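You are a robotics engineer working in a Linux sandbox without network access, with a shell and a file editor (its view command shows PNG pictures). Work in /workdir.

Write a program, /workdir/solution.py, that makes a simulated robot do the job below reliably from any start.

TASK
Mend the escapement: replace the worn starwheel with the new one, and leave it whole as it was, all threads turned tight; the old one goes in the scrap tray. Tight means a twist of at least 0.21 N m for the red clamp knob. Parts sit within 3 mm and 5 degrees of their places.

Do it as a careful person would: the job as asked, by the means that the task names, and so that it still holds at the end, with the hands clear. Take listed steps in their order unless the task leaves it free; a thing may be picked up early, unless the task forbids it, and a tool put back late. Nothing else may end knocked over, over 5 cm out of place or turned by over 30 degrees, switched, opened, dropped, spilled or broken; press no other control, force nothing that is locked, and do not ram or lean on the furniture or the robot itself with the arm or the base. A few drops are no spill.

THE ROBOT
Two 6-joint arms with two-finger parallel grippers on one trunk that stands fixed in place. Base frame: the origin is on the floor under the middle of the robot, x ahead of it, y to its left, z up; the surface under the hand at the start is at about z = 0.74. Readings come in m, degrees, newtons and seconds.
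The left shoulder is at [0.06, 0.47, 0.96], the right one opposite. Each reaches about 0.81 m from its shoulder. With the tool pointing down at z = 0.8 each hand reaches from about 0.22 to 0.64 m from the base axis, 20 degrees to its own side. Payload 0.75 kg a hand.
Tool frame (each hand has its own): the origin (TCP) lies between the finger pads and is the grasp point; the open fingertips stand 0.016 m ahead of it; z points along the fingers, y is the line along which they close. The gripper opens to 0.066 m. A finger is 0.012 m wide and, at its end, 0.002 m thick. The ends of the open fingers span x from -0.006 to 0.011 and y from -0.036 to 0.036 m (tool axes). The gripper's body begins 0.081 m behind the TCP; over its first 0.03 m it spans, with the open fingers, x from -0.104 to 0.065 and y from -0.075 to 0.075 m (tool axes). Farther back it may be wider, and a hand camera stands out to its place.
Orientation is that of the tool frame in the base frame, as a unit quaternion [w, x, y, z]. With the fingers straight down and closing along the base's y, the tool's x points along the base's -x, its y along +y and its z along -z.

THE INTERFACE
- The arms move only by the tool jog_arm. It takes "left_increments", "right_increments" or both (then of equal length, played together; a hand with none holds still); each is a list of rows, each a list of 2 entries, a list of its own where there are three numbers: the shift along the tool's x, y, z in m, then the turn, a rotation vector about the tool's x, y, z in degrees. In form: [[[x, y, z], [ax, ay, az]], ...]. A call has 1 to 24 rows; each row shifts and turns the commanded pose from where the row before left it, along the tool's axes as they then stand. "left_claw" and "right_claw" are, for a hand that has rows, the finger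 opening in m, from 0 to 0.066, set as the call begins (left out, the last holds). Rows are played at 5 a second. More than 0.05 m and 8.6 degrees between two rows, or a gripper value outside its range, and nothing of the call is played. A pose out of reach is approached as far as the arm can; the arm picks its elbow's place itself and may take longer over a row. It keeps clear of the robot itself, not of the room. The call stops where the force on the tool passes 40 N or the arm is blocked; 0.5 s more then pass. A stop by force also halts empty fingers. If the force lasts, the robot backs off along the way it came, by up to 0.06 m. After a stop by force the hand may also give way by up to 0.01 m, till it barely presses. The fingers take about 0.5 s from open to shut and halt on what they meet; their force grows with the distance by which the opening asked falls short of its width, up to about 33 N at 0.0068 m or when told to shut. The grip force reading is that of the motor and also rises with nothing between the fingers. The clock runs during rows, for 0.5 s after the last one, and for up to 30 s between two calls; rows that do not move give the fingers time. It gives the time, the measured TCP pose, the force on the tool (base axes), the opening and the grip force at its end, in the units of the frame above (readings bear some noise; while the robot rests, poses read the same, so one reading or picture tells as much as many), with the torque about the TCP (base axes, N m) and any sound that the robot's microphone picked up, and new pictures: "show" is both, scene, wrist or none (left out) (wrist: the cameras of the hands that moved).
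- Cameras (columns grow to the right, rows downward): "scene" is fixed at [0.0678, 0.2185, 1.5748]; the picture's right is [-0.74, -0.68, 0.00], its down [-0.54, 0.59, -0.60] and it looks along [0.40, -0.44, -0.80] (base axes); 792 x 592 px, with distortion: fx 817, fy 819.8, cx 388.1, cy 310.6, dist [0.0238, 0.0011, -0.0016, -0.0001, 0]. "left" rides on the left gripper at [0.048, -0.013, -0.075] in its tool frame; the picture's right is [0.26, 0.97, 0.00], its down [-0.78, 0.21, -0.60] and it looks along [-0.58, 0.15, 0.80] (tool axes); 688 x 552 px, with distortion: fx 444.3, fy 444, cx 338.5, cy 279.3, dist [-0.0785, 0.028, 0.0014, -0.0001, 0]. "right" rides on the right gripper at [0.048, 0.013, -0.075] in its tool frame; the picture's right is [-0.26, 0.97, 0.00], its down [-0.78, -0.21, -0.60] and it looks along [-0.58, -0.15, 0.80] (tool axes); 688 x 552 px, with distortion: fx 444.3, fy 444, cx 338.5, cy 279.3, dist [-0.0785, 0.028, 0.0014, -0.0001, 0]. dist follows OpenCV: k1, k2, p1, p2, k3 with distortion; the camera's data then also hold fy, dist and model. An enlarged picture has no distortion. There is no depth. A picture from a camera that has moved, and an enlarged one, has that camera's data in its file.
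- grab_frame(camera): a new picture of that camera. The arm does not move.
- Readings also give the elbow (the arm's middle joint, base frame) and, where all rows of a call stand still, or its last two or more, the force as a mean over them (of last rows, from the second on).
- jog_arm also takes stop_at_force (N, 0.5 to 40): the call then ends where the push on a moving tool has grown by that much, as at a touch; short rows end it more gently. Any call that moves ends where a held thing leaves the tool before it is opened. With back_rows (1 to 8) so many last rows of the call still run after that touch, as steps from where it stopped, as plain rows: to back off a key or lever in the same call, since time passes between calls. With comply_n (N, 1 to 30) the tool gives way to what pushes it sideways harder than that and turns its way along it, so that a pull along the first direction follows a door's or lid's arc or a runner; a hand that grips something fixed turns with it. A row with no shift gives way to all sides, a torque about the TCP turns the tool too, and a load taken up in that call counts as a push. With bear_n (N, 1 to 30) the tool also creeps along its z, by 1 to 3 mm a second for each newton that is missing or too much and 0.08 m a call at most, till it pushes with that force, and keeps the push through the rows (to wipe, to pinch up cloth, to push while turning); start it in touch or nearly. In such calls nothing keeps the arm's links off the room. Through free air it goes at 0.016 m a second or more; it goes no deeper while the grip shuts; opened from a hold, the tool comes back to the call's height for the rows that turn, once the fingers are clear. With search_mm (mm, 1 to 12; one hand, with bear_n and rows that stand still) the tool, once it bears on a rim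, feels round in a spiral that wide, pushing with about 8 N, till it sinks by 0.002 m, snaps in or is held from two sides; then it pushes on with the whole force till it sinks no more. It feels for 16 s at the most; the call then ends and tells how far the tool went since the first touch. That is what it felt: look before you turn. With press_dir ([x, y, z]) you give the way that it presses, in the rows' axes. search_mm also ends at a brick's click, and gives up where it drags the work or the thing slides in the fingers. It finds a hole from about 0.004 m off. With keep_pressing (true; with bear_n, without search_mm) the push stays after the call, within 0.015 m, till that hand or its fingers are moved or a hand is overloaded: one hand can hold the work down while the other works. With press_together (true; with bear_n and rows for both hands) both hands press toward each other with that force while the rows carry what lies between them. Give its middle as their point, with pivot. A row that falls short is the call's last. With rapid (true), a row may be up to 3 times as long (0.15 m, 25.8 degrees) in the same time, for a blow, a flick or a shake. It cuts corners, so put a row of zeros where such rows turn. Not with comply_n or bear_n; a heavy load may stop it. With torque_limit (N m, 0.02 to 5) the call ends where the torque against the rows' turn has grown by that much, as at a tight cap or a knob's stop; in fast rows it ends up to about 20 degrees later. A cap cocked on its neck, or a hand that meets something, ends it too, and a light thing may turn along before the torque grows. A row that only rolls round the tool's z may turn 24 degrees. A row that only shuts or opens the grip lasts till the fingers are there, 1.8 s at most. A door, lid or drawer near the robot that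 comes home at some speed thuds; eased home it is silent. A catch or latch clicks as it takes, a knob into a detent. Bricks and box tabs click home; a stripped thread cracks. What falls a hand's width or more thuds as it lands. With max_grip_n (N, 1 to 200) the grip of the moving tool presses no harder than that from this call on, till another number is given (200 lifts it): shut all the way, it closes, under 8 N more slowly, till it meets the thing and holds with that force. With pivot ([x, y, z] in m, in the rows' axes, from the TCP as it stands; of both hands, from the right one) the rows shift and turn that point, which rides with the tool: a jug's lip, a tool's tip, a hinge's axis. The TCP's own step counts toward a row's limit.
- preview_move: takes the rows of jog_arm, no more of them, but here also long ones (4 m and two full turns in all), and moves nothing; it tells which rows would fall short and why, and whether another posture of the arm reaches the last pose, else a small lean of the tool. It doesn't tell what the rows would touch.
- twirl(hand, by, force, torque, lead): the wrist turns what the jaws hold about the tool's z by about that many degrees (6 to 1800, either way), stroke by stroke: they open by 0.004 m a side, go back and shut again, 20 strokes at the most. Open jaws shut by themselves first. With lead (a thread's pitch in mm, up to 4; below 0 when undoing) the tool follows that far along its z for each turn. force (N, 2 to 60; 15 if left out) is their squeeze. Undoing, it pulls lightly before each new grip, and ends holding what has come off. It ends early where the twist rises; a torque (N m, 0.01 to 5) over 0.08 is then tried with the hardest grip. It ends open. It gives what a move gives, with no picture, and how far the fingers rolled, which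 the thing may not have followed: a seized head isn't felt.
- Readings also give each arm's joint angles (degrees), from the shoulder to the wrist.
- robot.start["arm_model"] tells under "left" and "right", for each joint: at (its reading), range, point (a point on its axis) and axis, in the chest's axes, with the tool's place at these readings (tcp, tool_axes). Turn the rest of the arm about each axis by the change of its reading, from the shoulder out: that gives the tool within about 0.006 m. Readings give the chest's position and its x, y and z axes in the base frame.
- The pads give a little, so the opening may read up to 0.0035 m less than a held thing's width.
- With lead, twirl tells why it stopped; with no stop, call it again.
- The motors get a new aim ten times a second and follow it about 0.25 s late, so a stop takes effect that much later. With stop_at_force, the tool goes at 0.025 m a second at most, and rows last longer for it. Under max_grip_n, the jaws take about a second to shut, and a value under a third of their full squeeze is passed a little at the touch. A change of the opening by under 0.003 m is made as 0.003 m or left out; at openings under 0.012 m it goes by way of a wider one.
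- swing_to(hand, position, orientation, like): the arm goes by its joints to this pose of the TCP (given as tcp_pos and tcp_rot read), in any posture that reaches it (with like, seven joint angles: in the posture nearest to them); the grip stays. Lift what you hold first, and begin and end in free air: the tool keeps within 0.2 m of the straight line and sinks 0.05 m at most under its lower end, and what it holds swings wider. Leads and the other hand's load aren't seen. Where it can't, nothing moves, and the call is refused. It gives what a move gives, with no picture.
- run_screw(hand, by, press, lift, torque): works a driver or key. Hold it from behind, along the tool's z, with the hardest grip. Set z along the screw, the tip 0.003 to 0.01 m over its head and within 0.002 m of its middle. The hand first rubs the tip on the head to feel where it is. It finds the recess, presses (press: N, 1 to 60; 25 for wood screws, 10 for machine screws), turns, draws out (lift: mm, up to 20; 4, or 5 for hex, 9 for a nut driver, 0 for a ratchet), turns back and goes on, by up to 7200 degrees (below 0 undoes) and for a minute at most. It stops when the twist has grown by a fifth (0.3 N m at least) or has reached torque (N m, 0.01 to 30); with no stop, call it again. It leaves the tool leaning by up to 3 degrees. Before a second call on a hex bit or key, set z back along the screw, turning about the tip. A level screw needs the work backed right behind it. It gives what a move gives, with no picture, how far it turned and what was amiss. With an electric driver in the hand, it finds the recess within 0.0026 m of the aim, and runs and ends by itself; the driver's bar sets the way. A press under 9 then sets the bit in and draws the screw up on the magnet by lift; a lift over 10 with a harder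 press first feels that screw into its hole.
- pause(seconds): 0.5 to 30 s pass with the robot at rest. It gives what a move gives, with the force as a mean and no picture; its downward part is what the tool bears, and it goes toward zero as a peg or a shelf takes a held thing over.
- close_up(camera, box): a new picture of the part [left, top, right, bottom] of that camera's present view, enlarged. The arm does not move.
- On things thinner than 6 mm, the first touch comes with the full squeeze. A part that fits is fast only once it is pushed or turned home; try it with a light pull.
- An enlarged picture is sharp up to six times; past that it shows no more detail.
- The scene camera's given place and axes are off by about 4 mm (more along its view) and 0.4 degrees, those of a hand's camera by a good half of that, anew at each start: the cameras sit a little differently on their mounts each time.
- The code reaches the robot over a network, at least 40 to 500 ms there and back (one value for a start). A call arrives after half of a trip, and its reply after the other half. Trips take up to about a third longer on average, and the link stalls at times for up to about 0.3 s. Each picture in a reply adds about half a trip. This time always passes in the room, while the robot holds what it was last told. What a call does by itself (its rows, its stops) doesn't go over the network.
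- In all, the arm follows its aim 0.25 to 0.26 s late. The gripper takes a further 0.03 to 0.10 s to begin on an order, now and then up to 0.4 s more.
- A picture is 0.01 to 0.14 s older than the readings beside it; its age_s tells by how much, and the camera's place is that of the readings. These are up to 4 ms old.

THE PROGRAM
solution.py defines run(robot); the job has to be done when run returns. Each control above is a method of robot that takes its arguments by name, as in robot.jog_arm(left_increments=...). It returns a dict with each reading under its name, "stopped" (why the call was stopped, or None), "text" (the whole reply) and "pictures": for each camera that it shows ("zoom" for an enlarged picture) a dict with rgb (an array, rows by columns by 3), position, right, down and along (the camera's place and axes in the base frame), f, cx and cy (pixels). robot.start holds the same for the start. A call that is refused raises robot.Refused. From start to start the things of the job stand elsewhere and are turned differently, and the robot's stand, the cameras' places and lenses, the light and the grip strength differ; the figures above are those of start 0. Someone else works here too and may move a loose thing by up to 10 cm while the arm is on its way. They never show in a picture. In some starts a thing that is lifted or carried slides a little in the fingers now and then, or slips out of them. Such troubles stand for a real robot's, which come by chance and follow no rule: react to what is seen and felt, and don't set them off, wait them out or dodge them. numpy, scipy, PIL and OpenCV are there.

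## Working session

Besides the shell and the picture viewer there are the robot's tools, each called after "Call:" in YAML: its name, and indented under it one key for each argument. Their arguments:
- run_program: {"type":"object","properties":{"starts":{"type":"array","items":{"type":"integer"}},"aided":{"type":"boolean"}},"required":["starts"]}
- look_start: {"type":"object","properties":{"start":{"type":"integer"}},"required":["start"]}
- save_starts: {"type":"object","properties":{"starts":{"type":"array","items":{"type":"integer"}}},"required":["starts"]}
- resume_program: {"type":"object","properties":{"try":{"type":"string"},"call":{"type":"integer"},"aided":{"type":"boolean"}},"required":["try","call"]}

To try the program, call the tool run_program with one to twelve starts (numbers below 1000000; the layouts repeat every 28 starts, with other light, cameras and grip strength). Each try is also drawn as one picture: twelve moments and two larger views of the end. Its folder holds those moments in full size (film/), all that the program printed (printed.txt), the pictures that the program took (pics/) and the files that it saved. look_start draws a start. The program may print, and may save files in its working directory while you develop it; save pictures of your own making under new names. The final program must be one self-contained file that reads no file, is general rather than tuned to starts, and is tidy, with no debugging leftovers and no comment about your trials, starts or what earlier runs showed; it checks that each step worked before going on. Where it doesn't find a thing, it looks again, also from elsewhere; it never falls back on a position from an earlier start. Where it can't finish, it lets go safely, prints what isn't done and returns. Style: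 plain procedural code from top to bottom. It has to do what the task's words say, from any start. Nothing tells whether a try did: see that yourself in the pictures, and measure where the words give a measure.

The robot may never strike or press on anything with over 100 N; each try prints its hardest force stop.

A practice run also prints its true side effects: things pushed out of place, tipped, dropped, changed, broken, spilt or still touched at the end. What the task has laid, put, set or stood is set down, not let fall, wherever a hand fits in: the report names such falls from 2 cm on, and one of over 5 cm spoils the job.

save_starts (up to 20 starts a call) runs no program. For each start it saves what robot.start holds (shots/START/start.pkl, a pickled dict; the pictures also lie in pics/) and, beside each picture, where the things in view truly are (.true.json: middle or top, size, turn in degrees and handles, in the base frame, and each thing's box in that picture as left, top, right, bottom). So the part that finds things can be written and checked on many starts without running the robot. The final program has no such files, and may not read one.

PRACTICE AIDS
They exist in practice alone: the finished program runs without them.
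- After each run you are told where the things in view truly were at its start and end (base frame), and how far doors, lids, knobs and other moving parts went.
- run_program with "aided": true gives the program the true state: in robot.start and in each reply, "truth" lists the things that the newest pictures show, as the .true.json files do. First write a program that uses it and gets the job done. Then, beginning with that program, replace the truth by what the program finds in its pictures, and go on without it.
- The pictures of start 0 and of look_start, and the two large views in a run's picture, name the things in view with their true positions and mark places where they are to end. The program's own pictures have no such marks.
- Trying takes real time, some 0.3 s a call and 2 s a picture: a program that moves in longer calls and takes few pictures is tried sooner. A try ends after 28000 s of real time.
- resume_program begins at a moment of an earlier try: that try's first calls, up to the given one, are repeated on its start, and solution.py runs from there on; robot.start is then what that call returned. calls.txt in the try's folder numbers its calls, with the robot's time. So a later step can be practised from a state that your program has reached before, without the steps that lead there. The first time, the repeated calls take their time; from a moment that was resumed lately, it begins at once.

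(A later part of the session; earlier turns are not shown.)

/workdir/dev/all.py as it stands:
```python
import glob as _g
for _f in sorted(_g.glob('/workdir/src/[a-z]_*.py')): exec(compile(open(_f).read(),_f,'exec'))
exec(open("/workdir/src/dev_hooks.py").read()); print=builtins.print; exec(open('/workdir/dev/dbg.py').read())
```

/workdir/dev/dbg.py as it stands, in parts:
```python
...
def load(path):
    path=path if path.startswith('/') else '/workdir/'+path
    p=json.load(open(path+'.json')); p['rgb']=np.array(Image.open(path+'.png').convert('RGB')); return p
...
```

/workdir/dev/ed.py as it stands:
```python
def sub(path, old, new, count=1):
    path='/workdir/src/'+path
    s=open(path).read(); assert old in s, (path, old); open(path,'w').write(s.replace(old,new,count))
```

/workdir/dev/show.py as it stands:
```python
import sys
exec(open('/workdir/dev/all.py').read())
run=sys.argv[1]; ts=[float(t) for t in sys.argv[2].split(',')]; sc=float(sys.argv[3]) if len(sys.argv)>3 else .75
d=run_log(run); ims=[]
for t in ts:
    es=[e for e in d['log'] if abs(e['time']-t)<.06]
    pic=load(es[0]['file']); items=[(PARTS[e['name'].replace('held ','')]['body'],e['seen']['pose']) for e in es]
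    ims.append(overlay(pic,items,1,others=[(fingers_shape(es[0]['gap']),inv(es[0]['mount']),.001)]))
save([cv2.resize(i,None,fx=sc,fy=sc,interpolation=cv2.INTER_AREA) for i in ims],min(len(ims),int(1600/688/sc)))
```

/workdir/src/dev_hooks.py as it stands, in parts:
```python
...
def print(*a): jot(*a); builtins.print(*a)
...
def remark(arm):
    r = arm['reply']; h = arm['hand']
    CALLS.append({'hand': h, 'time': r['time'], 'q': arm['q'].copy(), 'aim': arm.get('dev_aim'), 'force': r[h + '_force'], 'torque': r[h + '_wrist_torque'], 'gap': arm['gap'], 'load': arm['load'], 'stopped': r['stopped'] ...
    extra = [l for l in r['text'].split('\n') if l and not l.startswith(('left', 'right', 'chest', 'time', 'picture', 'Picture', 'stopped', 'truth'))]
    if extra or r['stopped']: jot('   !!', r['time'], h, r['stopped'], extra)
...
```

```bash
cd /workdir && ls runs/014_start20 | head -50; ls runs/014_start20/pics | wc -l; ls shots | head -40; python dev/digest.py 014 | head -150
```

```text
calls.txt
film
film.png
log.pkl
notes.txt
pics
printed.txt
solution.py
state_111.pkl
state_113.pkl
state_118.pkl
state_133.pkl
state_142.pkl
state_159.pkl
state_172.pkl
state_189.pkl
state_191.pkl
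state_201.pkl
state_218.pkl
state_237.pkl
state_239.pkl
state_254.pkl
state_258.pkl
state_275.pkl
state_295.pkl
state_297.pkl
state_317.pkl
state_331.pkl
state_388.pkl
state_66.pkl
state_75.pkl
state_89.pkl
state_94.pkl
200
0
1
10
11
12
13
14
15
16
17
18
19
2
20
21
22
23
24
25
26
27
3
4
5
6
7
8
9
## 014_start5 housing:0.60 knob:0.82 held knob:0.78 guard:0.96 held guard:0.92 worn:0.81 held worn:0.83 scrap tray:0.96 new:0.61 held new:0.82 | hovers 10 stops [' [ 0.66 -0.41 -0.39 0.36 0.06 -0.32]', ' [ 0.46 -0.64 -0.12 0.03 0.32 0.1 ]', ' [-0.54 0.19 5.92 0.02 -0.27 0.2 ]']
   plans ['red table right 49.409 0', 'yellow table left -89.705 0', 'worn tray right 52.046 10', 'new housing left -11.699 5', 'yellow housing left -88.764 0', 'red housing right 61.196 0']
   BAD: ['219.1 housing 0.0 0', '226.6 housing 0.0 0', '241.9 housing 0.0 0', '244.6 housing 0.0 0', '247.4 housing 0.0 0', '251.6 housing 0.0 0']
   The red clamp knob was turned tight with 0.40 N m.
   The escapement is mended.
## 014_start6 housing:0.67 knob:0.84 held knob:0.78 guard:0.96 held guard:0.88 worn:0.76 held worn:0.85 scrap tray:0.80 new:0.74 held new:0.89 | hovers 10 stops [' [-0.56 -0.51 13.12 0.92 -1.27 1.86]', ' [-0.64 -0.55 -0.78 0.42 -0.49 0.19]', ' [ 0.62 -0.53 -0. 0.06 0.38 0.25]', ' [ 0.34 -0.18 6.87 -2.03 -3.55 0.75]']
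   plans ['red table right 49.093 0', 'yellow table left -90.042 0', 'yellow table left -90.018 0', 'yellow table left -89.502 0', 'worn tray right 51.756 10', 'new housing left -75.586 5', 'yellow housing left 0.079 0', 'red housing right 60.573 0']
   BAD: ['214.1 yellow guard 0.52 77', '217.6 yellow guard 0.51 82', '221.0 yellow guard 0.51 81', '320.1 housing 0.89 19', '328.7 housing 1.0 21', '349.5 worn starwheel 0.5 96', '378.6 housing 0.0 0', '388.1 housing 0.0 0', '414.1 housing 1.0 34', '419.8 housing 0.0 0', '517.9 housing 1.0 35', '523.2 housing 1.0 22', '526.6 housing 1.0 23', '535.8 housing 0.0 0']
   Trying again: the fingers did not get round the yellow guard.
   !! 267.5 left stopped in row 4 (left hand): the held thing left the tool; the commanded pose is now the measured one []
   Trying again: something slipped out of the left hand.
   Trying again: the red clamp knob is not seen on its stud.
   Stopped: there is no room within reach for the red clamp knob.
   Not done: the red clamp knob is not tight on the housing.
## 014_start10 housing:0.66 knob:0.74 held knob:0.72 guard:0.95 held guard:0.96 worn:0.62 held worn:0.86 scrap tray:0.62 new:0.77 held new:0.85 | hovers 5 stops [' [ 0.46 -0.44 -0.37 0.5 0.17 0.07]', ' [ 0.55 -0.43 -0.02 -0.02 -0.01 0.13]', ' [-0.08 0.12 6.97 8.71 6.92 0.55]']
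   plans ['red table right 53.422 0', 'yellow table left -90.087 0', 'worn tray right 55.944 5', 'new housing left -23.122 0', 'yellow housing left -89.795 0', 'red housing right 65.693 0']
   BAD: ['241.8 worn starwheel 0.47 76', '257.4 scrap tray 0.53 64', '263.6 housing 0.0 0', '271.6 housing 0.0 0', '285.7 housing 1.0 27', '288.7 housing 0.0 0', '291.8 housing 0.0 0', '294.8 housing 0.0 0', '299.6 housing 0.0 0']
   The red clamp knob was turned tight with 0.39 N m.
   The escapement is mended.
## 014_start14 housing:0.64 knob:0.84 held knob:0.89 guard:0.98 held guard:0.94 worn:0.65 held worn:0.73 scrap tray:0.89 new:0.60 held new:0.74 | hovers 0 stops []
   plans ['red table right 53.127 0', 'yellow table right 90.183 0', 'worn tray right 55.744 5', 'new housing left -57.487 0']
   BAD: ['274.4 housing 0.0 0', '285.9 housing 0.0 0', '329.2 held new starwheel 0.32 38', '336.4 held new starwheel 0.32 40', '341.2 held new starwheel 0.33 40', '345.9 held new starwheel 0.34 43', '350.6 held new starwheel 0.3 36', '355.3 held new starwheel 0.33 39', '360.0 held new starwheel 0.33 41', '364.7 held new starwheel 0.34 41', '369.5 held new starwheel 0.32 39', '374.1 held new starwheel 0.34 41']
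   Trying again: the new starwheel is not in the fingers as it should be.
   Trying again: the new starwheel is not in the fingers as it should be.
   Trying again: the new starwheel is not in the fingers as it should be.
   Trying again: the new starwheel is not in the fingers as it should be.
   Trying again: the new starwheel is not in the fingers as it should be.
   Trying again: the new starwheel is not in the fingers as it should be.
   Trying again: the new starwheel is not in the fingers as it should be.
   Trying again: the new starwheel is not in the fingers as it should be.
   Trying again: the new starwheel is not in the fingers as it should be.
   Trying again: the new starwheel is not in the fingers as it should be.
   Stopped: the new starwheel could not be put on the housing.
   Not done: the new starwheel is not on the housing.
   Not done: the yellow guard is not on the housing.
   Not done: the red clamp knob is not tight on the housing.
   !! 376.9 left stopped in row 7 (left hand): the force on the tool changed by as much as was asked; the commanded pose now lies on the row's line, as far along as the tool got []
## 014_start16 housing:0.66 knob:0.80 held knob:0.88 guard:0.96 held guard:0.95 worn:0.55 | hovers 0 stops []
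   plans ['red table left -50.205 0', 'yellow table left -89.638 0', 'worn tray right 54.527 15', 'worn tray right 54.738 15', 'worn tray right 54.794 15', 'worn tray right 54.399 15', 'worn tray right 54.788 15', 'worn tray right 54.774 15', 'worn tray right 54.794 15', 'worn table left -47.377 0', 'worn tray right 54.795 15']
   BAD: ['216.9 housing 0.5 79', '216.9 worn starwheel 0.19 28', '290.3 worn starwheel 0.5 85', '395.2 housing 1.0 20', '395.2 worn starwheel 0.0 0', '437.7 worn starwheel 0.0 0', '461.4 worn starwheel 0.52 93', '497.1 housing 0.0 0', '497.1 worn starwheel 0.0 0']
   Trying again: the worn starwheel is not where it was.
   !! 225.4 left stopped in row 3 (right hand): the force on the tool passed its limit at 40 N (the readings are from after the stop); the commanded pose is now the measured one ['stops so far:
   Trying again: the left hand met something on its way.
   !! 226.6 left None ['stops so far: 1, the hardest at 40 N']
   !! 227.6 left None ['stops so far: 1, the hardest at 40 N']
   !! 228.4 left None ['stops so far: 1, the hardest at 40 N']
   !! 229.6 left None ['stops so far: 1, the hardest at 40 N']
   !! 233.9 left None ['stops so far: 1, the hardest at 40 N']
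   !! 238.8 right None ['stops so far: 1, the hardest at 40 N']
   !! 240.2 right None ['stops so far: 1, the hardest at 40 N']
   !! 243.4 right None ['stops so far: 1, the hardest at 40 N']
   !! 244.2 right None ['stops so far: 1, the hardest at 40 N']
   !! 246.2 right None ['stops so far: 1, the hardest at 40 N']
   !! 247.8 right None ['stops so far: 1, the hardest at 40 N']
   !! 248.6 right None ['stops so far: 1, the hardest at 40 N']
   !! 250.1 right None ['stops so far: 1, the hardest at 40 N']
   !! 251.2 right None ['stops so far: 1, the hardest at 40 N']
   !! 253.1 right None ['stops so far: 1, the hardest at 40 N']
   !! 254.3 right None ['stops so far: 1, the hardest at 40 N']
   !! 255.1 right None ['stops so far: 1, the hardest at 40 N']
   !! 257.5 right None ['stops so far: 1, the hardest at 40 N']
   !! 259.4 right None ['stops so far: 1, the hardest at 40 N']
   !! 260.3 right None ['stops so far: 1, the hardest at 40 N']
   !! 262.1 right stopped in row 5 (right hand): the force on the tool passed its limit at 40 N (the readings are from after the stop); the commanded pose is now the measured one ['stops so far
   !! 262.9 right None ['stops so far: 2, the hardest at 40 N']
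   Trying again: the fingers did not get round the worn starwheel.
   !! 264.9 right None ['stops so far: 2, the hardest at 40 N']
   !! 266.7 right None ['stops so far: 2, the hardest at 40 N']
   !! 270.0 right None ['stops so far: 2, the hardest at 40 N']
   !! 273.2 left None ['stops so far: 2, the hardest at 40 N']
   !! 274.0 left None ['stops so far: 2, the hardest at 40 N']
   !! 275.1 left None ['stops so far: 2, the hardest at 40 N']
   !! 280.3 left None ['stops so far: 2, the hardest at 40 N']
   !! 287.3 right None ['stops so far: 2, the hardest at 40 N']
   !! 288.9 right None ['stops so far: 2, the hardest at 40 N']
   !! 290.3 right None ['stops so far: 2, the hardest at 40 N']
   Trying again: the worn starwheel is not where it was.
   !! 292.4 right None ['stops so far: 2, the hardest at 40 N']
   !! 293.8 right None ['stops so far: 2, the hardest at 40 N']
   !! 294.9 right None ['stops so far: 2, the hardest at 40 N']
   !! 298.3 right None ['stops so far: 2, the hardest at 40 N']
   !! 301.4 left None ['stops so far: 2, the hardest at 40 N']
   !! 302.2 left None ['stops so far: 2, the hardest at 40 N']
   !! 303.4 left None ['stops so far: 2, the hardest at 40 N']
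   !! 308.3 left None ['stops so far: 2, the hardest at 40 N']
   !! 315.9 right None ['stops so far: 2, the hardest at 40 N']
   !! 317.0 right None ['stops so far: 2, the hardest at 40 N']
   !! 318.4 right None ['stops so far: 2, the hardest at 40 N']
   !! 320.8 right None ['stops so far: 2, the hardest at 40 N']
   !! 322.4 right None ['stops so far: 2, the hardest at 40 N']
   !! 324.0 right None ['stops so far: 2, the hardest at 40 N']
   !! 325.6 right None ['stops so far: 2, the hardest at 40 N']
   !! 326.3 right None ['stops so far: 2, the hardest at 40 N']
   !! 328.2 right None ['stops so far: 2, the hardest at 40 N']
   !! 329.8 right None ['stops so far: 2, the hardest at 40 N']
   !! 330.6 right None ['stops so far: 2, the hardest at 40 N']
   !! 332.6 right None ['stops so far: 2, the hardest at 40 N']
   !! 334.2 right None ['stops so far: 2, the hardest at 40 N']
   !! 335.9 right None ['stops so far: 2, the hardest at 40 N']
   !! 337.6 right None ['stops so far: 2, the hardest at 40 N']
   !! 338.3 right None ['stops so far: 2, the hardest at 40 N']
   Trying again: the fingers did not get round the worn starwheel.
   !! 340.6 right None ['stops so far: 2, the hardest at 40 N']
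   !! 342.0 right None ['stops so far: 2, the hardest at 40 N']
   !! 342.8 right None ['stops so far: 2, the hardest at 40 N']
   !! 346.4 right None ['stops so far: 2, the hardest at 40 N']
   !! 349.5 left None ['stops so far: 2, the hardest at 40 N']
   !! 350.3 left None ['stops so far: 2, the hardest at 40 N']
   !! 351.5 left None ['stops so far: 2, the hardest at 40 N']
   !! 356.9 left None ['stops so far: 2, the hardest at 40 N']
   !! 358.1 left None ['stops so far: 2, the hardest at 40 N']
   !! 363.6 left None ['stops so far: 2, the hardest at 40 N']
   !! 364.8 left None ['stops so far: 2, the hardest at 40 N']
   !! 368.9 left None ['stops so far: 2, the hardest at 40 N']
   !! 370.1 left None ['stops so far: 2, the hardest at 40 N']
   !! 374.6 left None ['stops so far: 2, the hardest at 40 N']
   !! 381.0 right None ['stops so far: 2, the hardest at 40 N']
   !! 382.1 right None ['stops so far: 2, the hardest at 40 N']
   !! 383.5 right None ['stops so far: 2, the hardest at 40 N']
   !! 386.3 right None ['stops so far: 2, the hardest at 40 N']
   !! 388.7 right None ['stops so far: 2, the hardest at 40 N']
   !! 391.6 right None ['stops so far: 2, the hardest at 40 N']
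   !! 394.4 right None ['stops so far: 2, the hardest at 40 N']
   !! 395.2 right None ['stops so far: 2, the hardest at 40 N']
   Trying again: the worn starwheel is not where it was.
   !! 396.9 right None ['stops so far: 2, the hardest at 40 N']
   !! 399.1 right None ['stops so far: 2, the hardest at 40 N']
   !! 400.1 right None ['stops so far: 2, the hardest at 40 N']
   !! 403.0 right None ['stops so far: 2, the hardest at 40 N']
   !! 406.1 left None ['stops so far: 2, the hardest at 40 N']
   !! 406.8 left None ['stops so far: 2, the hardest at 40 N']
   !! 408.0 left None ['stops so far: 2, the hardest at 40 N']
   !! 412.8 left None ['stops so far: 2, the hardest at 40 N']
   !! 417.6 right stopped in row 8 (right hand): the force on the tool passed its limit at 40 N (the readings are from after the stop); the commanded pose is now the measured one ['stops so far
   Trying again: the right hand met something on its way.
   !! 419.0 right None ['stops so far: 3, the hardest at 40 N']
   !! 420.6 right None ['stops so far: 3, the hardest at 40 N']
   !! 422.2 right None ['stops so far: 3, the hardest at 40 N']
   !! 425.3 left None ['stops so far: 3, the hardest at 40 N']
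   !! 426.1 left None ['stops so far: 3, the hardest at 40 N']
   !! 427.2 left None ['stops so far: 3, the hardest at 40 N']
   !! 432.1 left None ['stops so far: 3, the hardest at 40 N']
   !! 436.3 right None ['stops so far: 3, the hardest at 40 N']
   !! 437.7 right None ['stops so far: 3, the hardest at 40 N']
   Trying again: the worn starwheel is not where it was.
   !! 439.5 right None ['stops so far: 3, the hardest at 40 N']
   !! 441.7 right None ['stops so far: 3, the hardest at 40 N']
   !! 443.9 right None ['stops so far: 3, the hardest at 40 N']
   !! 446.8 left None ['stops so far: 3, the hardest at 40 N']
   !! 447.6 left None ['stops so far: 3, the hardest at 40 N']Traceback (most recent call last):
  File "/workdir/dev/digest.py", line 14, in <module>
    if ('!!' in l and 'torque grew' not in l) or l.startswith(('Trying','Stopped','Not done','Traceback','The ')) or 'Error' in l: print('  ',l.strip()[:190])
                                                                                                                                   ~~~~~^^^^^^^^^^^^^^^^^^^^^^
BrokenPipeError: [Errno 32] Broken pipe
```

View /workdir/runs/014_start21/film.png

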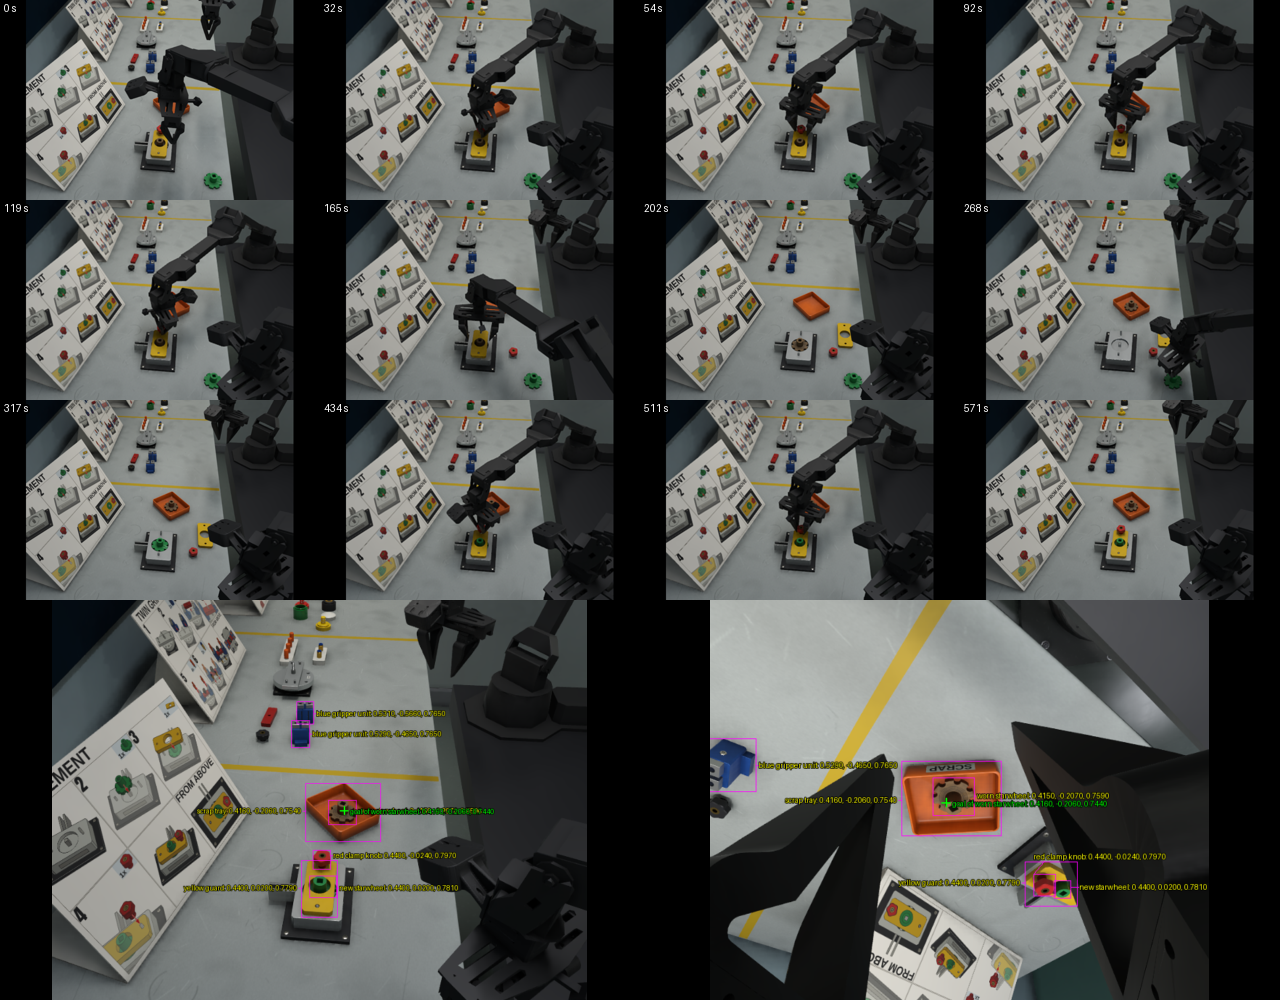

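```bash
cd /workdir && cat runs/014_start21/printed.txt | tail -30; python - <<'E'
import json
for s in range(28):
    t=json.load(open(f'shots/{s}/pics/000_scene.true.json')) if __import__('os').path.exists(f'shots/{s}/pics/000_scene.true.json') else None
    if s==0: print(t)
E
ls shots/0 shots/0/pics
```

```text
The red clamp knob was turned tight with 0.38 N m.
The escapement is mended.
{'time_s': 0.0, 'things': [{'name': 'new starwheel', 'centre': [0.46, 0.106, 0.755], 'size': [0.055, 0.055, 0.03], 'yaw': -98.0, 'tilt': 0, 'foot_top_z': [0.74, 0.77], 'box': [168, 488, 220, 539]}, {'name': 'yellow guard', 'centre': [0.44, -0.03, 0.779], 'size': [0.112, 0.05, 0.011], 'yaw': -90.0, 'tilt': 0, 'foot_top_z': [0.774, 0.785], 'box': [244, 381, 344, 473]}, {'name': 'red clamp knob', 'centre': [0.44, -0.074, 0.797], 'size': [0.029, 0.029, 0.024], 'yaw': -90.0, 'tilt': 0, 'foot_top_z': [0.785, 0.809], 'box': [309, 375, 336, 403]}, {'name': 'worn starwheel', 'centre': [0.44, -0.03, 0.781], 'size': [0.055, 0.055, 0.03], 'yaw': -90.0, 'tilt': 0, 'foot_top_z': [0.766, 0.796], 'box': [280, 408, 320, 450]}, {'name': 'scrap', 'top': [0.462, -0.225, 0.744], 'size': [0.114, 0.094], 'yaw': -118.0}, {'name': 'scrap tray', 'centre': [0.462, -0.225, 0.754], 'size': [0.12, 0.1, 0.028], 'yaw': -118.0, 'tilt': 0, 'foot_top_z': [0.74, 0.768], 'box': [342, 274, 457, 370]}, {'name': 'blue gripper unit', 'centre': [0.529, -0.515, 0.765], 'size': [0.041, 0.04, 0.05], 'yaw': 98.0, 'tilt': 0, 'foot_top_z': [0.74, 0.79], 'box': [482, 145, 519, 194]}, {'name': 'black star knob', 'centre': [0.62, -0.515, 0.75], 'size': [0.03, 0.03, 0.02], 'yaw': -90.0, 'tilt': 0, 'foot_top_z': [0.74, 0.76], 'box': [439, 136, 461, 156]}, {'name': 'leaflet', 'centre': [0.744, -0.121, 0.873], 'size': [0.42, 0.193, 0.265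], 'yaw': -76.0, 'tilt': 0, 'foot_top_z': [0.74, 1.005], 'box': [-33, -4, 333, 359]}, {'name': 'blue gripper unit', 'centre': [0.531, -0.615, 0.765], 'size': [0.041, 0.04, 0.05], 'yaw': -82.0, 'tilt': 0, 'foot_top_z': [0.74, 0.79], 'box': [521, 113, 558, 158]}, {'name': 'red clamp bar', 'centre': [0.62, -0.61, 0.746], 'size': [0.078, 0.024, 0.011], 'yaw': -95.0, 'tilt': 0, 'foot_top_z': [0.74, 0.751], 'box': [482, 101, 512, 133]}]}
shots/0:
pics
start.pkl

shots/0/pics:
000_left.json
000_left.png
000_left.true.json
000_right.json
000_right.png
000_right.true.json
000_scene.json
000_scene.png
000_scene.true.json
```

```bash
cd /workdir && python - <<'E'
exec(open('dev/ed.py').read())
sub('dev_hooks.py',"'stopped', 'truth'))]","'stopped', 'truth', 'stops so far'))]")
E
cat > dev/lay.py <<'E'
import json,glob
def layout(s):
    th={}
    for cam in ('scene','left','right'):
        for t in json.load(open(f'/workdir/shots/{s}/pics/000_{cam}.true.json'))['things']:
            th.setdefault(t['name'],t)
    return th
E
python - <<'E'
exec(open('/workdir/dev/lay.py').read())
for s in range(28):
    th=layout(s)
    f=lambda n:(th[n]['centre'][:2]+[th[n]['yaw']]) if n in th else None
    print(s,'H',f('yellow guard'),'new',f('new starwheel'),'tray',f('scrap tray'),'leaf',f('leaflet'))
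E
sed -n '/PLAN worn/,$p' runs/014_start16/notes.txt | grep -v 'stops so far' | head -40
```

```text
0 H [0.44, -0.03, -90.0] new [0.46, 0.106, -98.0] tray [0.462, -0.225, -118.0] leaf [0.744, -0.121, -76.0]
1 H [0.39, 0.02, -90.0] new [0.228, 0.185, 125.0] tray [0.462, -0.189, -111.0] leaf [0.683, -0.144, -91.0]
2 H [0.44, -0.08, -90.0] new [0.47, 0.09, -20.0] tray [0.496, -0.322, -129.0] leaf None
3 H [0.39, -0.03, -90.0] new [0.234, 0.065, -160.0] tray [0.374, -0.21, -108.0] leaf None
4 H [0.39, -0.08, -90.0] new [0.408, 0.091, -76.0] tray [0.381, -0.271, -62.0] leaf [0.694, -0.14, -92.0]
5 H [0.44, 0.02, -90.0] new [0.385, 0.174, 128.0] tray [0.497, -0.174, -82.0] leaf None
6 H [0.44, 0.02, -90.0] new [0.279, 0.078, -25.0] tray [0.516, -0.191, -79.0] leaf [0.734, -0.14, -100.0]
7 H [0.39, 0.02, -90.0] new [0.277, 0.152, -173.0] tray [0.417, -0.195, 155.0] leaf [0.629, -0.016, -95.0]
8 H [0.49, 0.12, -90.0] new [0.457, 0.286, 156.0] tray [0.556, -0.119, -83.0] leaf None
9 H [0.39, 0.12, -90.0] new [0.405, 0.264, -126.0] tray [0.511, -0.072, -92.0] leaf [0.692, -0.011, -86.0]
10 H [0.39, 0.02, -90.0] new [0.397, 0.203, 132.0] tray [0.435, -0.208, -63.0] leaf [0.691, 0.037, -97.0]
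11 H [0.44, -0.03, -90.0] new [0.454, 0.121, -143.0] tray [0.433, -0.22, -120.0] leaf None
12 H [0.39, 0.02, -90.0] new [0.298, -0.095, -138.0] tray [0.494, -0.165, -91.0] leaf [0.711, -0.022, -84.0]
13 H [0.49, 0.12, -90.0] new [0.382, 0.275, -41.0] tray [0.554, -0.096, -84.0] leaf None
14 H [0.39, 0.02, -90.0] new [0.306, 0.097, -126.0] tray [0.524, -0.153, -72.0] leaf None
15 H [0.39, 0.12, -90.0] new [0.403, 0.314, 50.0] tray [0.402, -0.078, 10.0] leaf [0.672, 0.053, -81.0]
16 H [0.44, 0.07, -90.0] new [0.51, 0.25, 35.0] tray [0.498, -0.157, -78.0] leaf None
17 H [0.34, 0.07, -90.0] new [0.292, -0.052, 155.0] tray [0.453, -0.097, -62.0] leaf None
18 H [0.44, -0.08, -90.0] new [0.277, -0.016, -132.0] tray [0.52, -0.266, -111.0] leaf None
19 H [0.44, -0.03, -90.0] new [0.375, 0.105, 65.0] tray [0.468, -0.224, -66.0] leaf None
20 H [0.44, -0.03, -90.0] new [0.478, 0.131, -14.0] tray [0.429, -0.25, -94.0] leaf [0.758, -0.047, -106.0]
21 H [0.44, 0.02, -90.0] new [0.268, 0.122, -83.0] tray [0.416, -0.206, -50.0] leaf [0.747, -0.026, -104.0]
22 H [0.44, -0.03, -90.0] new [0.301, 0.142, -74.0] tray None leaf None
23 H [0.44, 0.12, -90.0] new [0.285, 0.152, 157.0] tray [0.457, -0.082, -122.0] leaf None
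24 H [0.34, -0.03, -90.0] new [0.432, 0.117, 150.0] tray [0.342, -0.261, -65.0] leaf [0.658, -0.162, -100.0]
25 H [0.34, 0.02, -90.0] new [0.246, 0.109, -126.0] tray [0.434, -0.184, -80.0] leaf [0.646, -0.096, -101.0]
26 H [0.34, -0.03, -90.0] new [0.357, 0.146, 87.0] tray [0.37, -0.219, -77.0] leaf [0.627, -0.178, -82.0]
27 H [0.44, -0.03, -90.0] new [0.551, 0.062, 156.0] tray [0.5, -0.207, -61.0] leaf None
PLAN worn starwheel in the tray right 54.527 15 [ 496.68 -165.24  744.      0.      0.    102.78]
   mount right [ 3.12  0.73 -2.9   0.01 -0.11 -0.15] 0.938 122
   see 216.9 housing [ 3.13  8.87  5.27 -0.62 -2.31 -1.7 ] 0.5 79 BAD
   see 216.9 worn starwheel [-3.86 -1.75  8.88  0.86 -0.02 44.68] 0.19 28 BAD
Trying again: the worn starwheel is not where it was.
===== setback call 119 housing:438,60,740,0 worn:438,60,766,0 new:506,245,740,35 scrap:497,-165,740,103 red:332,58,740,61 yellow:322,158,740,1
Trying again: the left hand met something on its way.
===== setback call 124 housing:438,60,740,0 worn:438,60,766,0 new:506,245,740,35 scrap:497,-165,740,103 red:332,58,740,61 yellow:322,158,740,1
   mount left [ 0.87  1.29 -0.56 -0.11 -0.13  0.05] 0.993 143
   see 229.6 housing [-0.29 -0.21 -0.3  -0.1  -0.05  0.02] 0.97 376 
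   spot worn starwheel [440.89  56.16 740.     0.     0.     0.  ] 0.0 0
   spot worn starwheel [436.39  62.44 772.06  -0.01  -0.61   0.93] 0.667 113
===== recovered call 128 housing:438,60,740,0 worn:436,62,772,1 new:506,245,740,35 scrap:497,-165,740,103 red:332,58,740,61 yellow:322,158,740,1
   spot new starwheel [505.87 244.79 742.81   0.19   0.07  35.37] 0.702 149
   spot scrap tray [ 494.9  -157.23  751.29    0.62   -0.16  103.02] 0.753 143
   spot red clamp knob [331.39  61.44 743.31  -0.29   0.08  17.07] 0.23 29
   spot yellow guard [322.66 156.32 738.64  -0.19  -0.16   0.7 ] 0.927 248
PLAN worn starwheel in the tray right 54.738 15 [ 496.68 -165.24  744.      0.      0.    102.78]
   mount right [ 3.14  0.73 -2.97 -0.03 -0.15 -0.21] 0.938 122
   see 240.2 housing [ 5.56 16.9  10.14  3.56 -1.62  0.12] 0.69 119 
   see 240.2 worn starwheel [ 2.24  0.69 -2.8  -2.7  -0.12 -1.27] 0.56 77 
      miss [-3.19 16.67  6.44] [ 2.47 -1.36  0.39]
      miss [-16.05  -0.16 -21.03] [-1.2   1.62  0.24]
      miss [ 5.63 10.42 -7.77] [-2.22  2.18  0.57]
      miss [-16.42   5.37 -27.37] [-1.2   0.05  1.52]
   see 248.6 housing [ 0.06  2.13 -2.38 -0.94 -0.56  0.05] 0.68 127 
   see 248.6 worn starwheel [ 0.6   2.66 -5.75  0.18  0.61 -0.09] 0.9 73 
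      miss [-13.94  13.66 -48.25] [-1.84  0.32  1.3 ]
      miss [ -6.13  11.33 -36.13] [-0.94 -0.19  0.59]
      miss [16.12 37.91 23.59] [ 2.01 -1.12  0.03]
      miss [  6.07  -0.79 -37.45] [-2.01 -0.23 -0.22]
   see 255.1 housing [ 1.27  5.2  -4.36 -1.24 -0.21 -0.53] 0.96 227 
   see 255.1 worn starwheel [ 0.58 -3.42  4.44 -0.45 -0.51 46.78] 0.55 79 
      miss [27.61 29.58  4.22] [ 3.89 -5.22 -1.39]
      miss [  0.27  14.78 -28.78] [-0.82  0.62  0.99]
      miss [  0.5   15.05 -26.2 ] [-0.71  0.58  0.87]
      miss [11.53 29.58  0.24] [-1.25  1.86 -2.28]
   see 262.9 housing [-1.41 -3.57  1.03  0.08 -0.26  0.22] 0.74 144 
   see 262.9 worn starwheel [-3.05  0.49 -1.99  1.48 -2.6  44.18] 0.92 78 
   grasp miss [ 7.76 22.42 -0.76]
```

```bash
cd /workdir && grep -n 'PLAN\|=====\|stopped' runs/014_start22/notes.txt | cut -c1-150 | head -60; sed -n '/PLAN yellow guard on the housing/,$p' runs/014_start22/notes.txt | grep -v 'down\|miss' | head -40 | cut -c1-160
```

```text
7:PLAN red clamp knob on the table right 46.363 0 [330.   -20.   740.     0.     0.     0.04]
73:===== red clamp knob held call 72 housing:443,-24,740,0 yellow:443,-24,774,0 worn:443,-24,766,0 new:301,140,740,16 scrap:520,-245,740,82
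80:===== red clamp knob on the table call 81 housing:443,-24,740,0 yellow:443,-24,774,0 worn:443,-24,766,0 new:301,140,740,16 scrap:520,-245,740,82 re
82:PLAN yellow guard on the table right 90.041 0 [ 320.   -130.    740.      0.      0.      0.04]
105:===== yellow guard held call 101 housing:443,-24,740,0 worn:443,-24,766,0 new:301,140,740,16 scrap:520,-245,740,82 red:331,-18,740,15
113:===== yellow guard on the table call 111 housing:443,-24,740,0 worn:443,-24,766,0 new:301,140,740,16 scrap:520,-245,740,82 red:331,-18,740,15 yell
120:PLAN worn starwheel in the tray right 49.33 5 [ 519.58 -244.86  744.      0.      0.     81.6 ]
140:===== worn starwheel held call 128 housing:443,-24,740,0 new:301,140,740,16 scrap:520,-245,740,82 red:331,-18,740,15 yellow:321,-129,740,1
149:===== worn starwheel in the tray call 141 housing:443,-24,740,0 new:301,140,740,16 scrap:520,-240,740,81 red:331,-18,740,15 yellow:321,-129,740,1 
155:PLAN new starwheel on the housing left -38.822 15 [443.31 -23.67 766.     0.     0.     0.04]
176:===== new starwheel held call 159 housing:443,-24,740,0 scrap:520,-240,740,81 red:331,-18,740,15 yellow:321,-129,740,1 worn:524,-238,744,-23
197:   stopped [ 1.33 -1.39 13.72 -0.63 -0.46 -0.34]
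215:   stopped [ 0.85 -1.41 15.83 -0.55 -0.34 -0.08]
241:   stopped [ 0.84 -0.88 13.11 -0.07 -0.1  -0.2 ]
259:   stopped [ 0.81 -0.98 -0.69 -0.32 -0.18 -0.26]
260:===== new starwheel in call 227 housing:443,-24,740,0 scrap:520,-240,740,81 red:331,-18,740,15 yellow:321,-129,740,1 worn:524,-238,744,-23
263:===== new starwheel on the housing call 229 housing:443,-24,740,0 scrap:520,-240,740,81 red:331,-18,740,15 yellow:321,-129,740,1 worn:524,-238,744
268:PLAN yellow guard on the housing right 90.572 0 [443.31 -23.67 774.     0.     0.     0.04]
289:===== yellow guard held call 247 housing:443,-24,740,0 scrap:520,-240,740,81 red:331,-18,740,15 worn:524,-238,744,-23 new:443,-24,766,0
305:   stopped [ 0.94  1.28 16.66 -4.85 -0.51  0.13]
328:   stopped [ 0.85  0.53 16.9  -4.77 -0.25 -0.02]
340:   stopped [ 2.15  1.19 20.38  0.25 -0.45 -0.18]
351:   stopped [ 0.55  1.   18.48 -2.42 -0.38  0.  ]
365:   stopped [ 1.2   1.74 18.9  -1.72 -0.41 -0.03]
383:   stopped [ 0.87  0.9  20.4   0.5  -0.29 -0.05]
385:===== setback call 324 housing:443,-24,740,0 scrap:520,-240,740,81 red:331,-18,740,15 worn:524,-238,744,-23 new:443,-24,766,0
392:===== recovered call 333 housing:443,-24,740,0 scrap:520,-240,740,81 red:331,-18,740,15 worn:524,-238,744,-23 new:443,-24,766,0 yellow:320,-129,74
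398:PLAN yellow guard on the housing right 89.78 0 [443.31 -23.67 774.     0.     0.     0.04]
417:===== yellow guard held call 349 housing:443,-24,740,0 scrap:520,-240,740,81 red:331,-18,740,15 worn:524,-238,744,-23 new:443,-24,766,0
446:   stopped [ 0.76  1.22 16.56 -4.95 -0.39  0.17]
463:   stopped [ 0.51  1.47 20.12 -0.17 -0.28 -0.05]
477:   stopped [ 2.39  0.82 18.12 -3.09 -0.42 -0.19]
492:   stopped [ 0.85  1.3  18.68 -2.16 -0.49 -0.05]
508:   stopped [ 1.12  1.69 18.44 -2.49 -0.46 -0.09]
521:   stopped [ 1.5   1.14 20.3   0.27 -0.52  0.23]
523:===== setback call 432 housing:443,-24,740,0 scrap:520,-240,740,81 red:331,-18,740,15 worn:524,-238,744,-23 new:443,-24,766,0
530:===== recovered call 441 housing:443,-24,740,0 scrap:520,-240,740,81 red:331,-18,740,15 worn:524,-238,744,-23 new:443,-24,766,0 yellow:321,-128,74
536:PLAN yellow guard on the housing right 90.062 0 [443.31 -23.67 774.     0.     0.     0.04]
556:===== yellow guard held call 458 housing:443,-24,740,0 scrap:520,-240,740,81 red:331,-18,740,15 worn:524,-238,744,-23 new:443,-24,766,0
584:   stopped [ 0.54  0.66 16.64 -4.97 -0.25  0.27]
602:   stopped [-0.05  1.05 20.01 -0.28 -0.15  0.09]
622:   stopped [ 1.76  0.58 20.31  0.17 -0.28 -0.35]
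635:   stopped [ 0.29  1.31 16.71 -4.85 -0.37  0.02]
652:   stopped [ 1.28  2.13 20.34  0.34 -0.4   0.01]
663:   stopped [ 0.84  0.42 20.23  0.13 -0.29 -0.19]
665:===== setback call 544 housing:443,-24,740,0 scrap:520,-240,740,81 red:331,-18,740,15 worn:524,-238,744,-23 new:443,-24,766,0
672:===== recovered call 553 housing:443,-24,740,0 scrap:520,-240,740,81 red:331,-18,740,15 worn:524,-238,744,-23 new:443,-24,766,0 yellow:319,-129,74
678:PLAN yellow guard on the housing right 90.255 0 [443.31 -23.67 774.     0.     0.     0.04]
697:===== yellow guard held call 569 housing:443,-24,740,0 scrap:520,-240,740,81 red:331,-18,740,15 worn:524,-238,744,-23 new:443,-24,766,0
717:   stopped [ 1.2   1.56 16.61 -4.89 -0.32  0.13]
732:   stopped [ 0.23  1.06 20.   -0.31 -0.05 -0.11]
744:   stopped [ 1.97  1.45 18.21 -2.8  -0.44  0.1 ]
757:   stopped [ 1.22  1.35 20.3   0.14 -0.34 -0.4 ]
768:   stopped [ 0.72  1.14 17.08 -4.43 -0.38  0.16]
778:   stopped [ 0.82  0.68 20.43  0.31 -0.4   0.12]
780:===== setback call 635 housing:443,-24,740,0 scrap:520,-240,740,81 red:331,-18,740,15 worn:524,-238,744,-23 new:443,-24,766,0
787:===== recovered call 644 housing:443,-24,740,0 scrap:520,-240,740,81 red:331,-18,740,15 worn:524,-238,744,-23 new:443,-24,766,0 yellow:318,-130,74
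792:PLAN yellow guard on the housing right 90.378 0 [443.31 -23.67 774.     0.     0.     0.04]
813:===== yellow guard held call 662 housing:443,-24,740,0 scrap:520,-240,740,81 red:331,-18,740,15 worn:524,-238,744,-23 new:443,-24,766,0
829:   stopped [ 0.41  0.38 17.43 -3.78 -0.12  0.04]
PLAN yellow guard on the housing right 90.572 0 [443.31 -23.67 774.     0.     0.     0.04]
   mount right [-0.98 -0.04  4.43  0.05 -0.11 -0.16] 0.856 125
   see 436.7 housing [ 2.33 -1.71 -2.31  0.14 -0.55  0.02] 1.0 211 
   see 436.7 yellow guard [-0.42  0.7   1.71 -0.39  0.19 -0.18] 1.0 167 
   see 441.7 housing [ 1.2   0.1   0.38  0.11 -0.08 -0.03] 1.0 161 
   see 441.7 yellow guard [-0.38 -0.37  0.51 -0.11  0.05 -0.04] 1.0 174 
   see 444.8 housing [ 0.48  0.04 -0.11  0.06  0.01 -0.03] 0.99 129 
   see 444.8 yellow guard [-0.27 -0.36  0.41 -0.05  0.06  0.  ] 1.0 176 
   see 449.8 housing [ 0.54  0.15  0.58  0.06 -0.05 -0.03] 1.0 72 
   see 449.8 yellow guard [-0.09 -0.41  0.11  0.    0.09  0.01] 1.0 180 
   gripped t 451.8 tool [ 320.4  -134.24  756.88] J [51.2, 33.1, 0.0, 104.6, 2.3, 41.7, -36.1] F [1.8, 1.8, 1.1] [0.13, 0.07, -0.05] gap 0.0496 33.1
   lifted t 452.8 tool [ 319.86 -134.8   759.48] J [51.2, 32.7, 0.0, 104.6, 2.3, 42.2, -36.1] F [1.6, 1.0, -4.5] [0.06, -0.1, 0.02] gap 0.0496 32.6
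   lifted t 454.0 tool [ 319.44 -135.01  767.04] J [51.2, 31.7, 0.0, 104.6, 2.3, 43.4, -36.1] F [0.1, 1.0, -5.1] [0.06, -0.08, -0.02] gap 0.0496 33.7
   see 455.0 housing [-0.46 -0.05 -0.49 -0.05  0.04  0.04] 1.0 71 
   see 455.0 held yellow guard [-0.03 -0.09 -0.02 -0.04  0.23 -0.1 ] 0.99 164 
===== yellow guard held call 247 housing:443,-24,740,0 scrap:520,-240,740,81 red:331,-18,740,15 worn:524,-238,744,-23 new:443,-24,766,0
   see 459.6 housing [-1.7  -1.64  0.1  -0.08  0.21  0.28] 0.88 46 
   see 459.6 held yellow guard [-0.    0.05 -0.08  0.01 -0.01  0.02] 0.96 159 
   see 468.4 housing [-0.28 -0.26  0.29 -0.    0.    0.12] 0.9 62 
   see 468.4 held yellow guard [-0.    0.01 -0.02 -0.02  0.03 -0.02] 0.96 159 
   hover [ 0.58 22.49] [-0.31  0.02 22.49 -0.12  0.17 -0.35]
   see 478.0 housing [ 0.06 -0.69 -0.24 -0.01  0.06 -0.03] 0.88 71 
   see 478.0 held yellow guard [ 0.02 -0.66 -0.62 -5.24 -0.06  0.04] 0.97 165 
   stopped [ 0.94  1.28 16.66 -4.85 -0.51  0.13]
   see 487.1 housing [-0.35  0.02  0.19 -0.   -0.    0.05] 0.85 47 
   see 487.1 held yellow guard [-0.    0.01  0.02 -0.05 -0.04 -0.  ] 0.96 164 
   hover [ 0.96 24.56] [ 0.73  0.51 24.56  0.08 -0.22 -0.11]
   see 493.9 housing [-0.1  -0.22 -0.29 -0.01  0.01  0.03] 0.84 47 
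   see 493.9 held yellow guard [ 0.02  0.    0.01 -0.01 -0.06 -0.01] 0.96 164 
   hover [ 0.76 24.84] [ 0.15  0.71 24.84  0.15 -0.16  0.17]
   see 497.0 housing [ 0.18  0.1   0.03  0.02 -0.02  0.02] 0.84 47 
   see 497.0 held yellow guard [-0.   -0.   -0.   -0.    0.02  0.  ] 0.97 165 
   hover [ 0.61 24.6 ] [ 0.48 -0.09 24.6   0.03 -0.03  0.17]
   see 506.8 housing [ 0.04  0.02  0.01  0.   -0.01 -0.  ] 0.89 50 
   see 506.8 held yellow guard [-0.   -0.65 -0.63 -5.18  0.02 -0.01] 0.97 168 
   stopped [ 0.85  0.53 16.9  -4.77 -0.25 -0.02]
   see 515.9 housing [ 0.08 -0.08  0.24  0.01 -0.02 -0.02] 0.89 51 
   see 515.9 held yellow guard [-0.01  0.03 -0.02 -0.01 -0.    0.02] 0.95 165 
   hover [ 0.56 23.93] [ 1.11  0.01 23.93  0.01 -0.08 -0.2 ]
   see 523.1 housing [-0.27 -0.48 -0.1  -0.05  0.04 -0.01] 0.86 49 
```

```bash
cd /workdir && sed -n '/PLAN new starwheel/,$p' runs/014_start20/notes.txt | grep -v 'down' | head -40 | cut -c1-160
```

```text
PLAN new starwheel on the housing left -69.924 15 [442.23 -46.8  766.     0.     0.     0.07]
   mount left [ 0.05 -0.12 -2.5   0.16 -0.28 -0.11] 0.785 102
   see 336.4 housing [  0.77   6.97 -14.76   1.64  -0.7   -0.06] 0.72 93 
   see 336.4 new starwheel [ 3.96  0.86  2.59 -0.24 -0.9   0.19] 0.58 76 
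      miss [-1.41 -1.21  2.15] [-0.05 -0.21  0.19]
      miss [1.02 0.03 1.4 ] [-0.09  0.    0.36]
   see 342.4 housing [ 3.41  1.15  2.57 -0.39 -0.5   0.65] 0.61 59 
   see 342.4 new starwheel [ 1.31  1.57  2.47  0.97 -0.02  0.1 ] 0.59 105 
      miss [ 0.46  1.39 -0.95] [ 0.34 -0.06 -0.23]
   see 346.6 housing [-1.63  3.09  3.25 -0.62 -0.04  0.  ] 0.79 56 
   see 346.6 new starwheel [-2.45 -1.26 -0.86  0.55  0.71 -0.95] 0.77 131 
      miss [-0.28  0.8  -0.14] [0.1  0.11 0.47]
   see 349.9 housing [-0.1   2.04  2.16 -0.14 -0.23  0.03] 0.82 67 
   see 349.9 new starwheel [ 0.6  -0.11 -0.15  0.04  0.19  0.15] 0.76 109 
   grasp miss [0.69 1.04 0.82]
   gripped t 351.8 tool [479.95 117.1  765.92] J [36.4, 44.7, 0.0, 80.7, 10.9, 43.2, -40.8] F [-2.4, 1.5, 2.8] [0.03, 0.07, -0.06] gap 0.0209 32.9
   lifted t 352.7 tool [479.79 117.62 768.52] J [36.4, 44.4, 0.0, 80.6, 10.7, 43.6, -40.1] F [1.3, -0.9, -3.7] [-0.05, -0.15, 0.01] gap 0.0209 33.0
   lifted t 353.9 tool [478.98 117.88 774.56] J [36.5, 43.8, 0.0, 80.5, 10.7, 44.5, -40.1] F [1.9, -0.5, -3.6] [-0.07, -0.12, 0.01] gap 0.0209 33.7
   see 354.8 housing [ 0.  0.  0.  0. -0. -0.] 0.0 0 BAD
   see 354.8 held new starwheel [-0.1  -0.3   0.29 -0.17  0.11 -0.11] 0.83 102 
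===== new starwheel held call 189 housing:442,-47,740,0 scrap:434,-267,740,86 red:331,-48,740,15 yellow:320,-160,740,0 worn:436,-265,744,-19
   !! 358.5 left stopped in row 6 (left hand): the force on the tool passed its limit at 60 N (the readings are from after the stop); the commanded pose is now 
Trying again: the left hand met something on its way.
===== setback call 191 housing:442,-47,740,0 scrap:434,-267,740,86 red:331,-48,740,15 yellow:320,-160,740,0 worn:436,-265,744,-19
   !! 360.1 left None ['stops so far: 1, the hardest at 60 N']
   !! 361.4 left None ['stops so far: 1, the hardest at 60 N']
   !! 363.6 left None ['stops so far: 1, the hardest at 60 N']
   !! 364.7 left None ['stops so far: 1, the hardest at 60 N']
   !! 365.6 left None ['stops so far: 1, the hardest at 60 N']
   see 365.6 housing [ 4.43 -2.99 -4.78 -0.35 -0.39  0.  ] 0.71 141 
   see 365.6 held new starwheel [ 5.31  3.58 -0.58 -0.75  7.65 67.73] 0.69 99 
   !! 370.3 left None ['stops so far: 1, the hardest at 60 N']
      miss [-0.49  1.78 -0.63] [ 0.32 -0.51  0.5 ]
   !! 371.6 left None ['stops so far: 1, the hardest at 60 N']
      lower 0.004 [-2.74  3.37 -4.53] [-1.0, 2.5, 12.3]
   !! 372.6 left None ['stops so far: 1, the hardest at 60 N']
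   !! 374.1 left None ['stops so far: 1, the hardest at 60 N']
   !! 375.4 left None ['stops so far: 1, the hardest at 60 N']
   see 375.4 housing [-5.83 -1.54 -0.08  0.18  0.04 -0.64] 0.97 50 
   see 375.4 new starwheel [ 2.9  -3.21  6.49  0.27 -0.14  0.27] 0.79 131 
```

```bash
cd /workdir && python dev/show.py 014_start22 459.6,468.4 1.1
```

```text
(no output)
```

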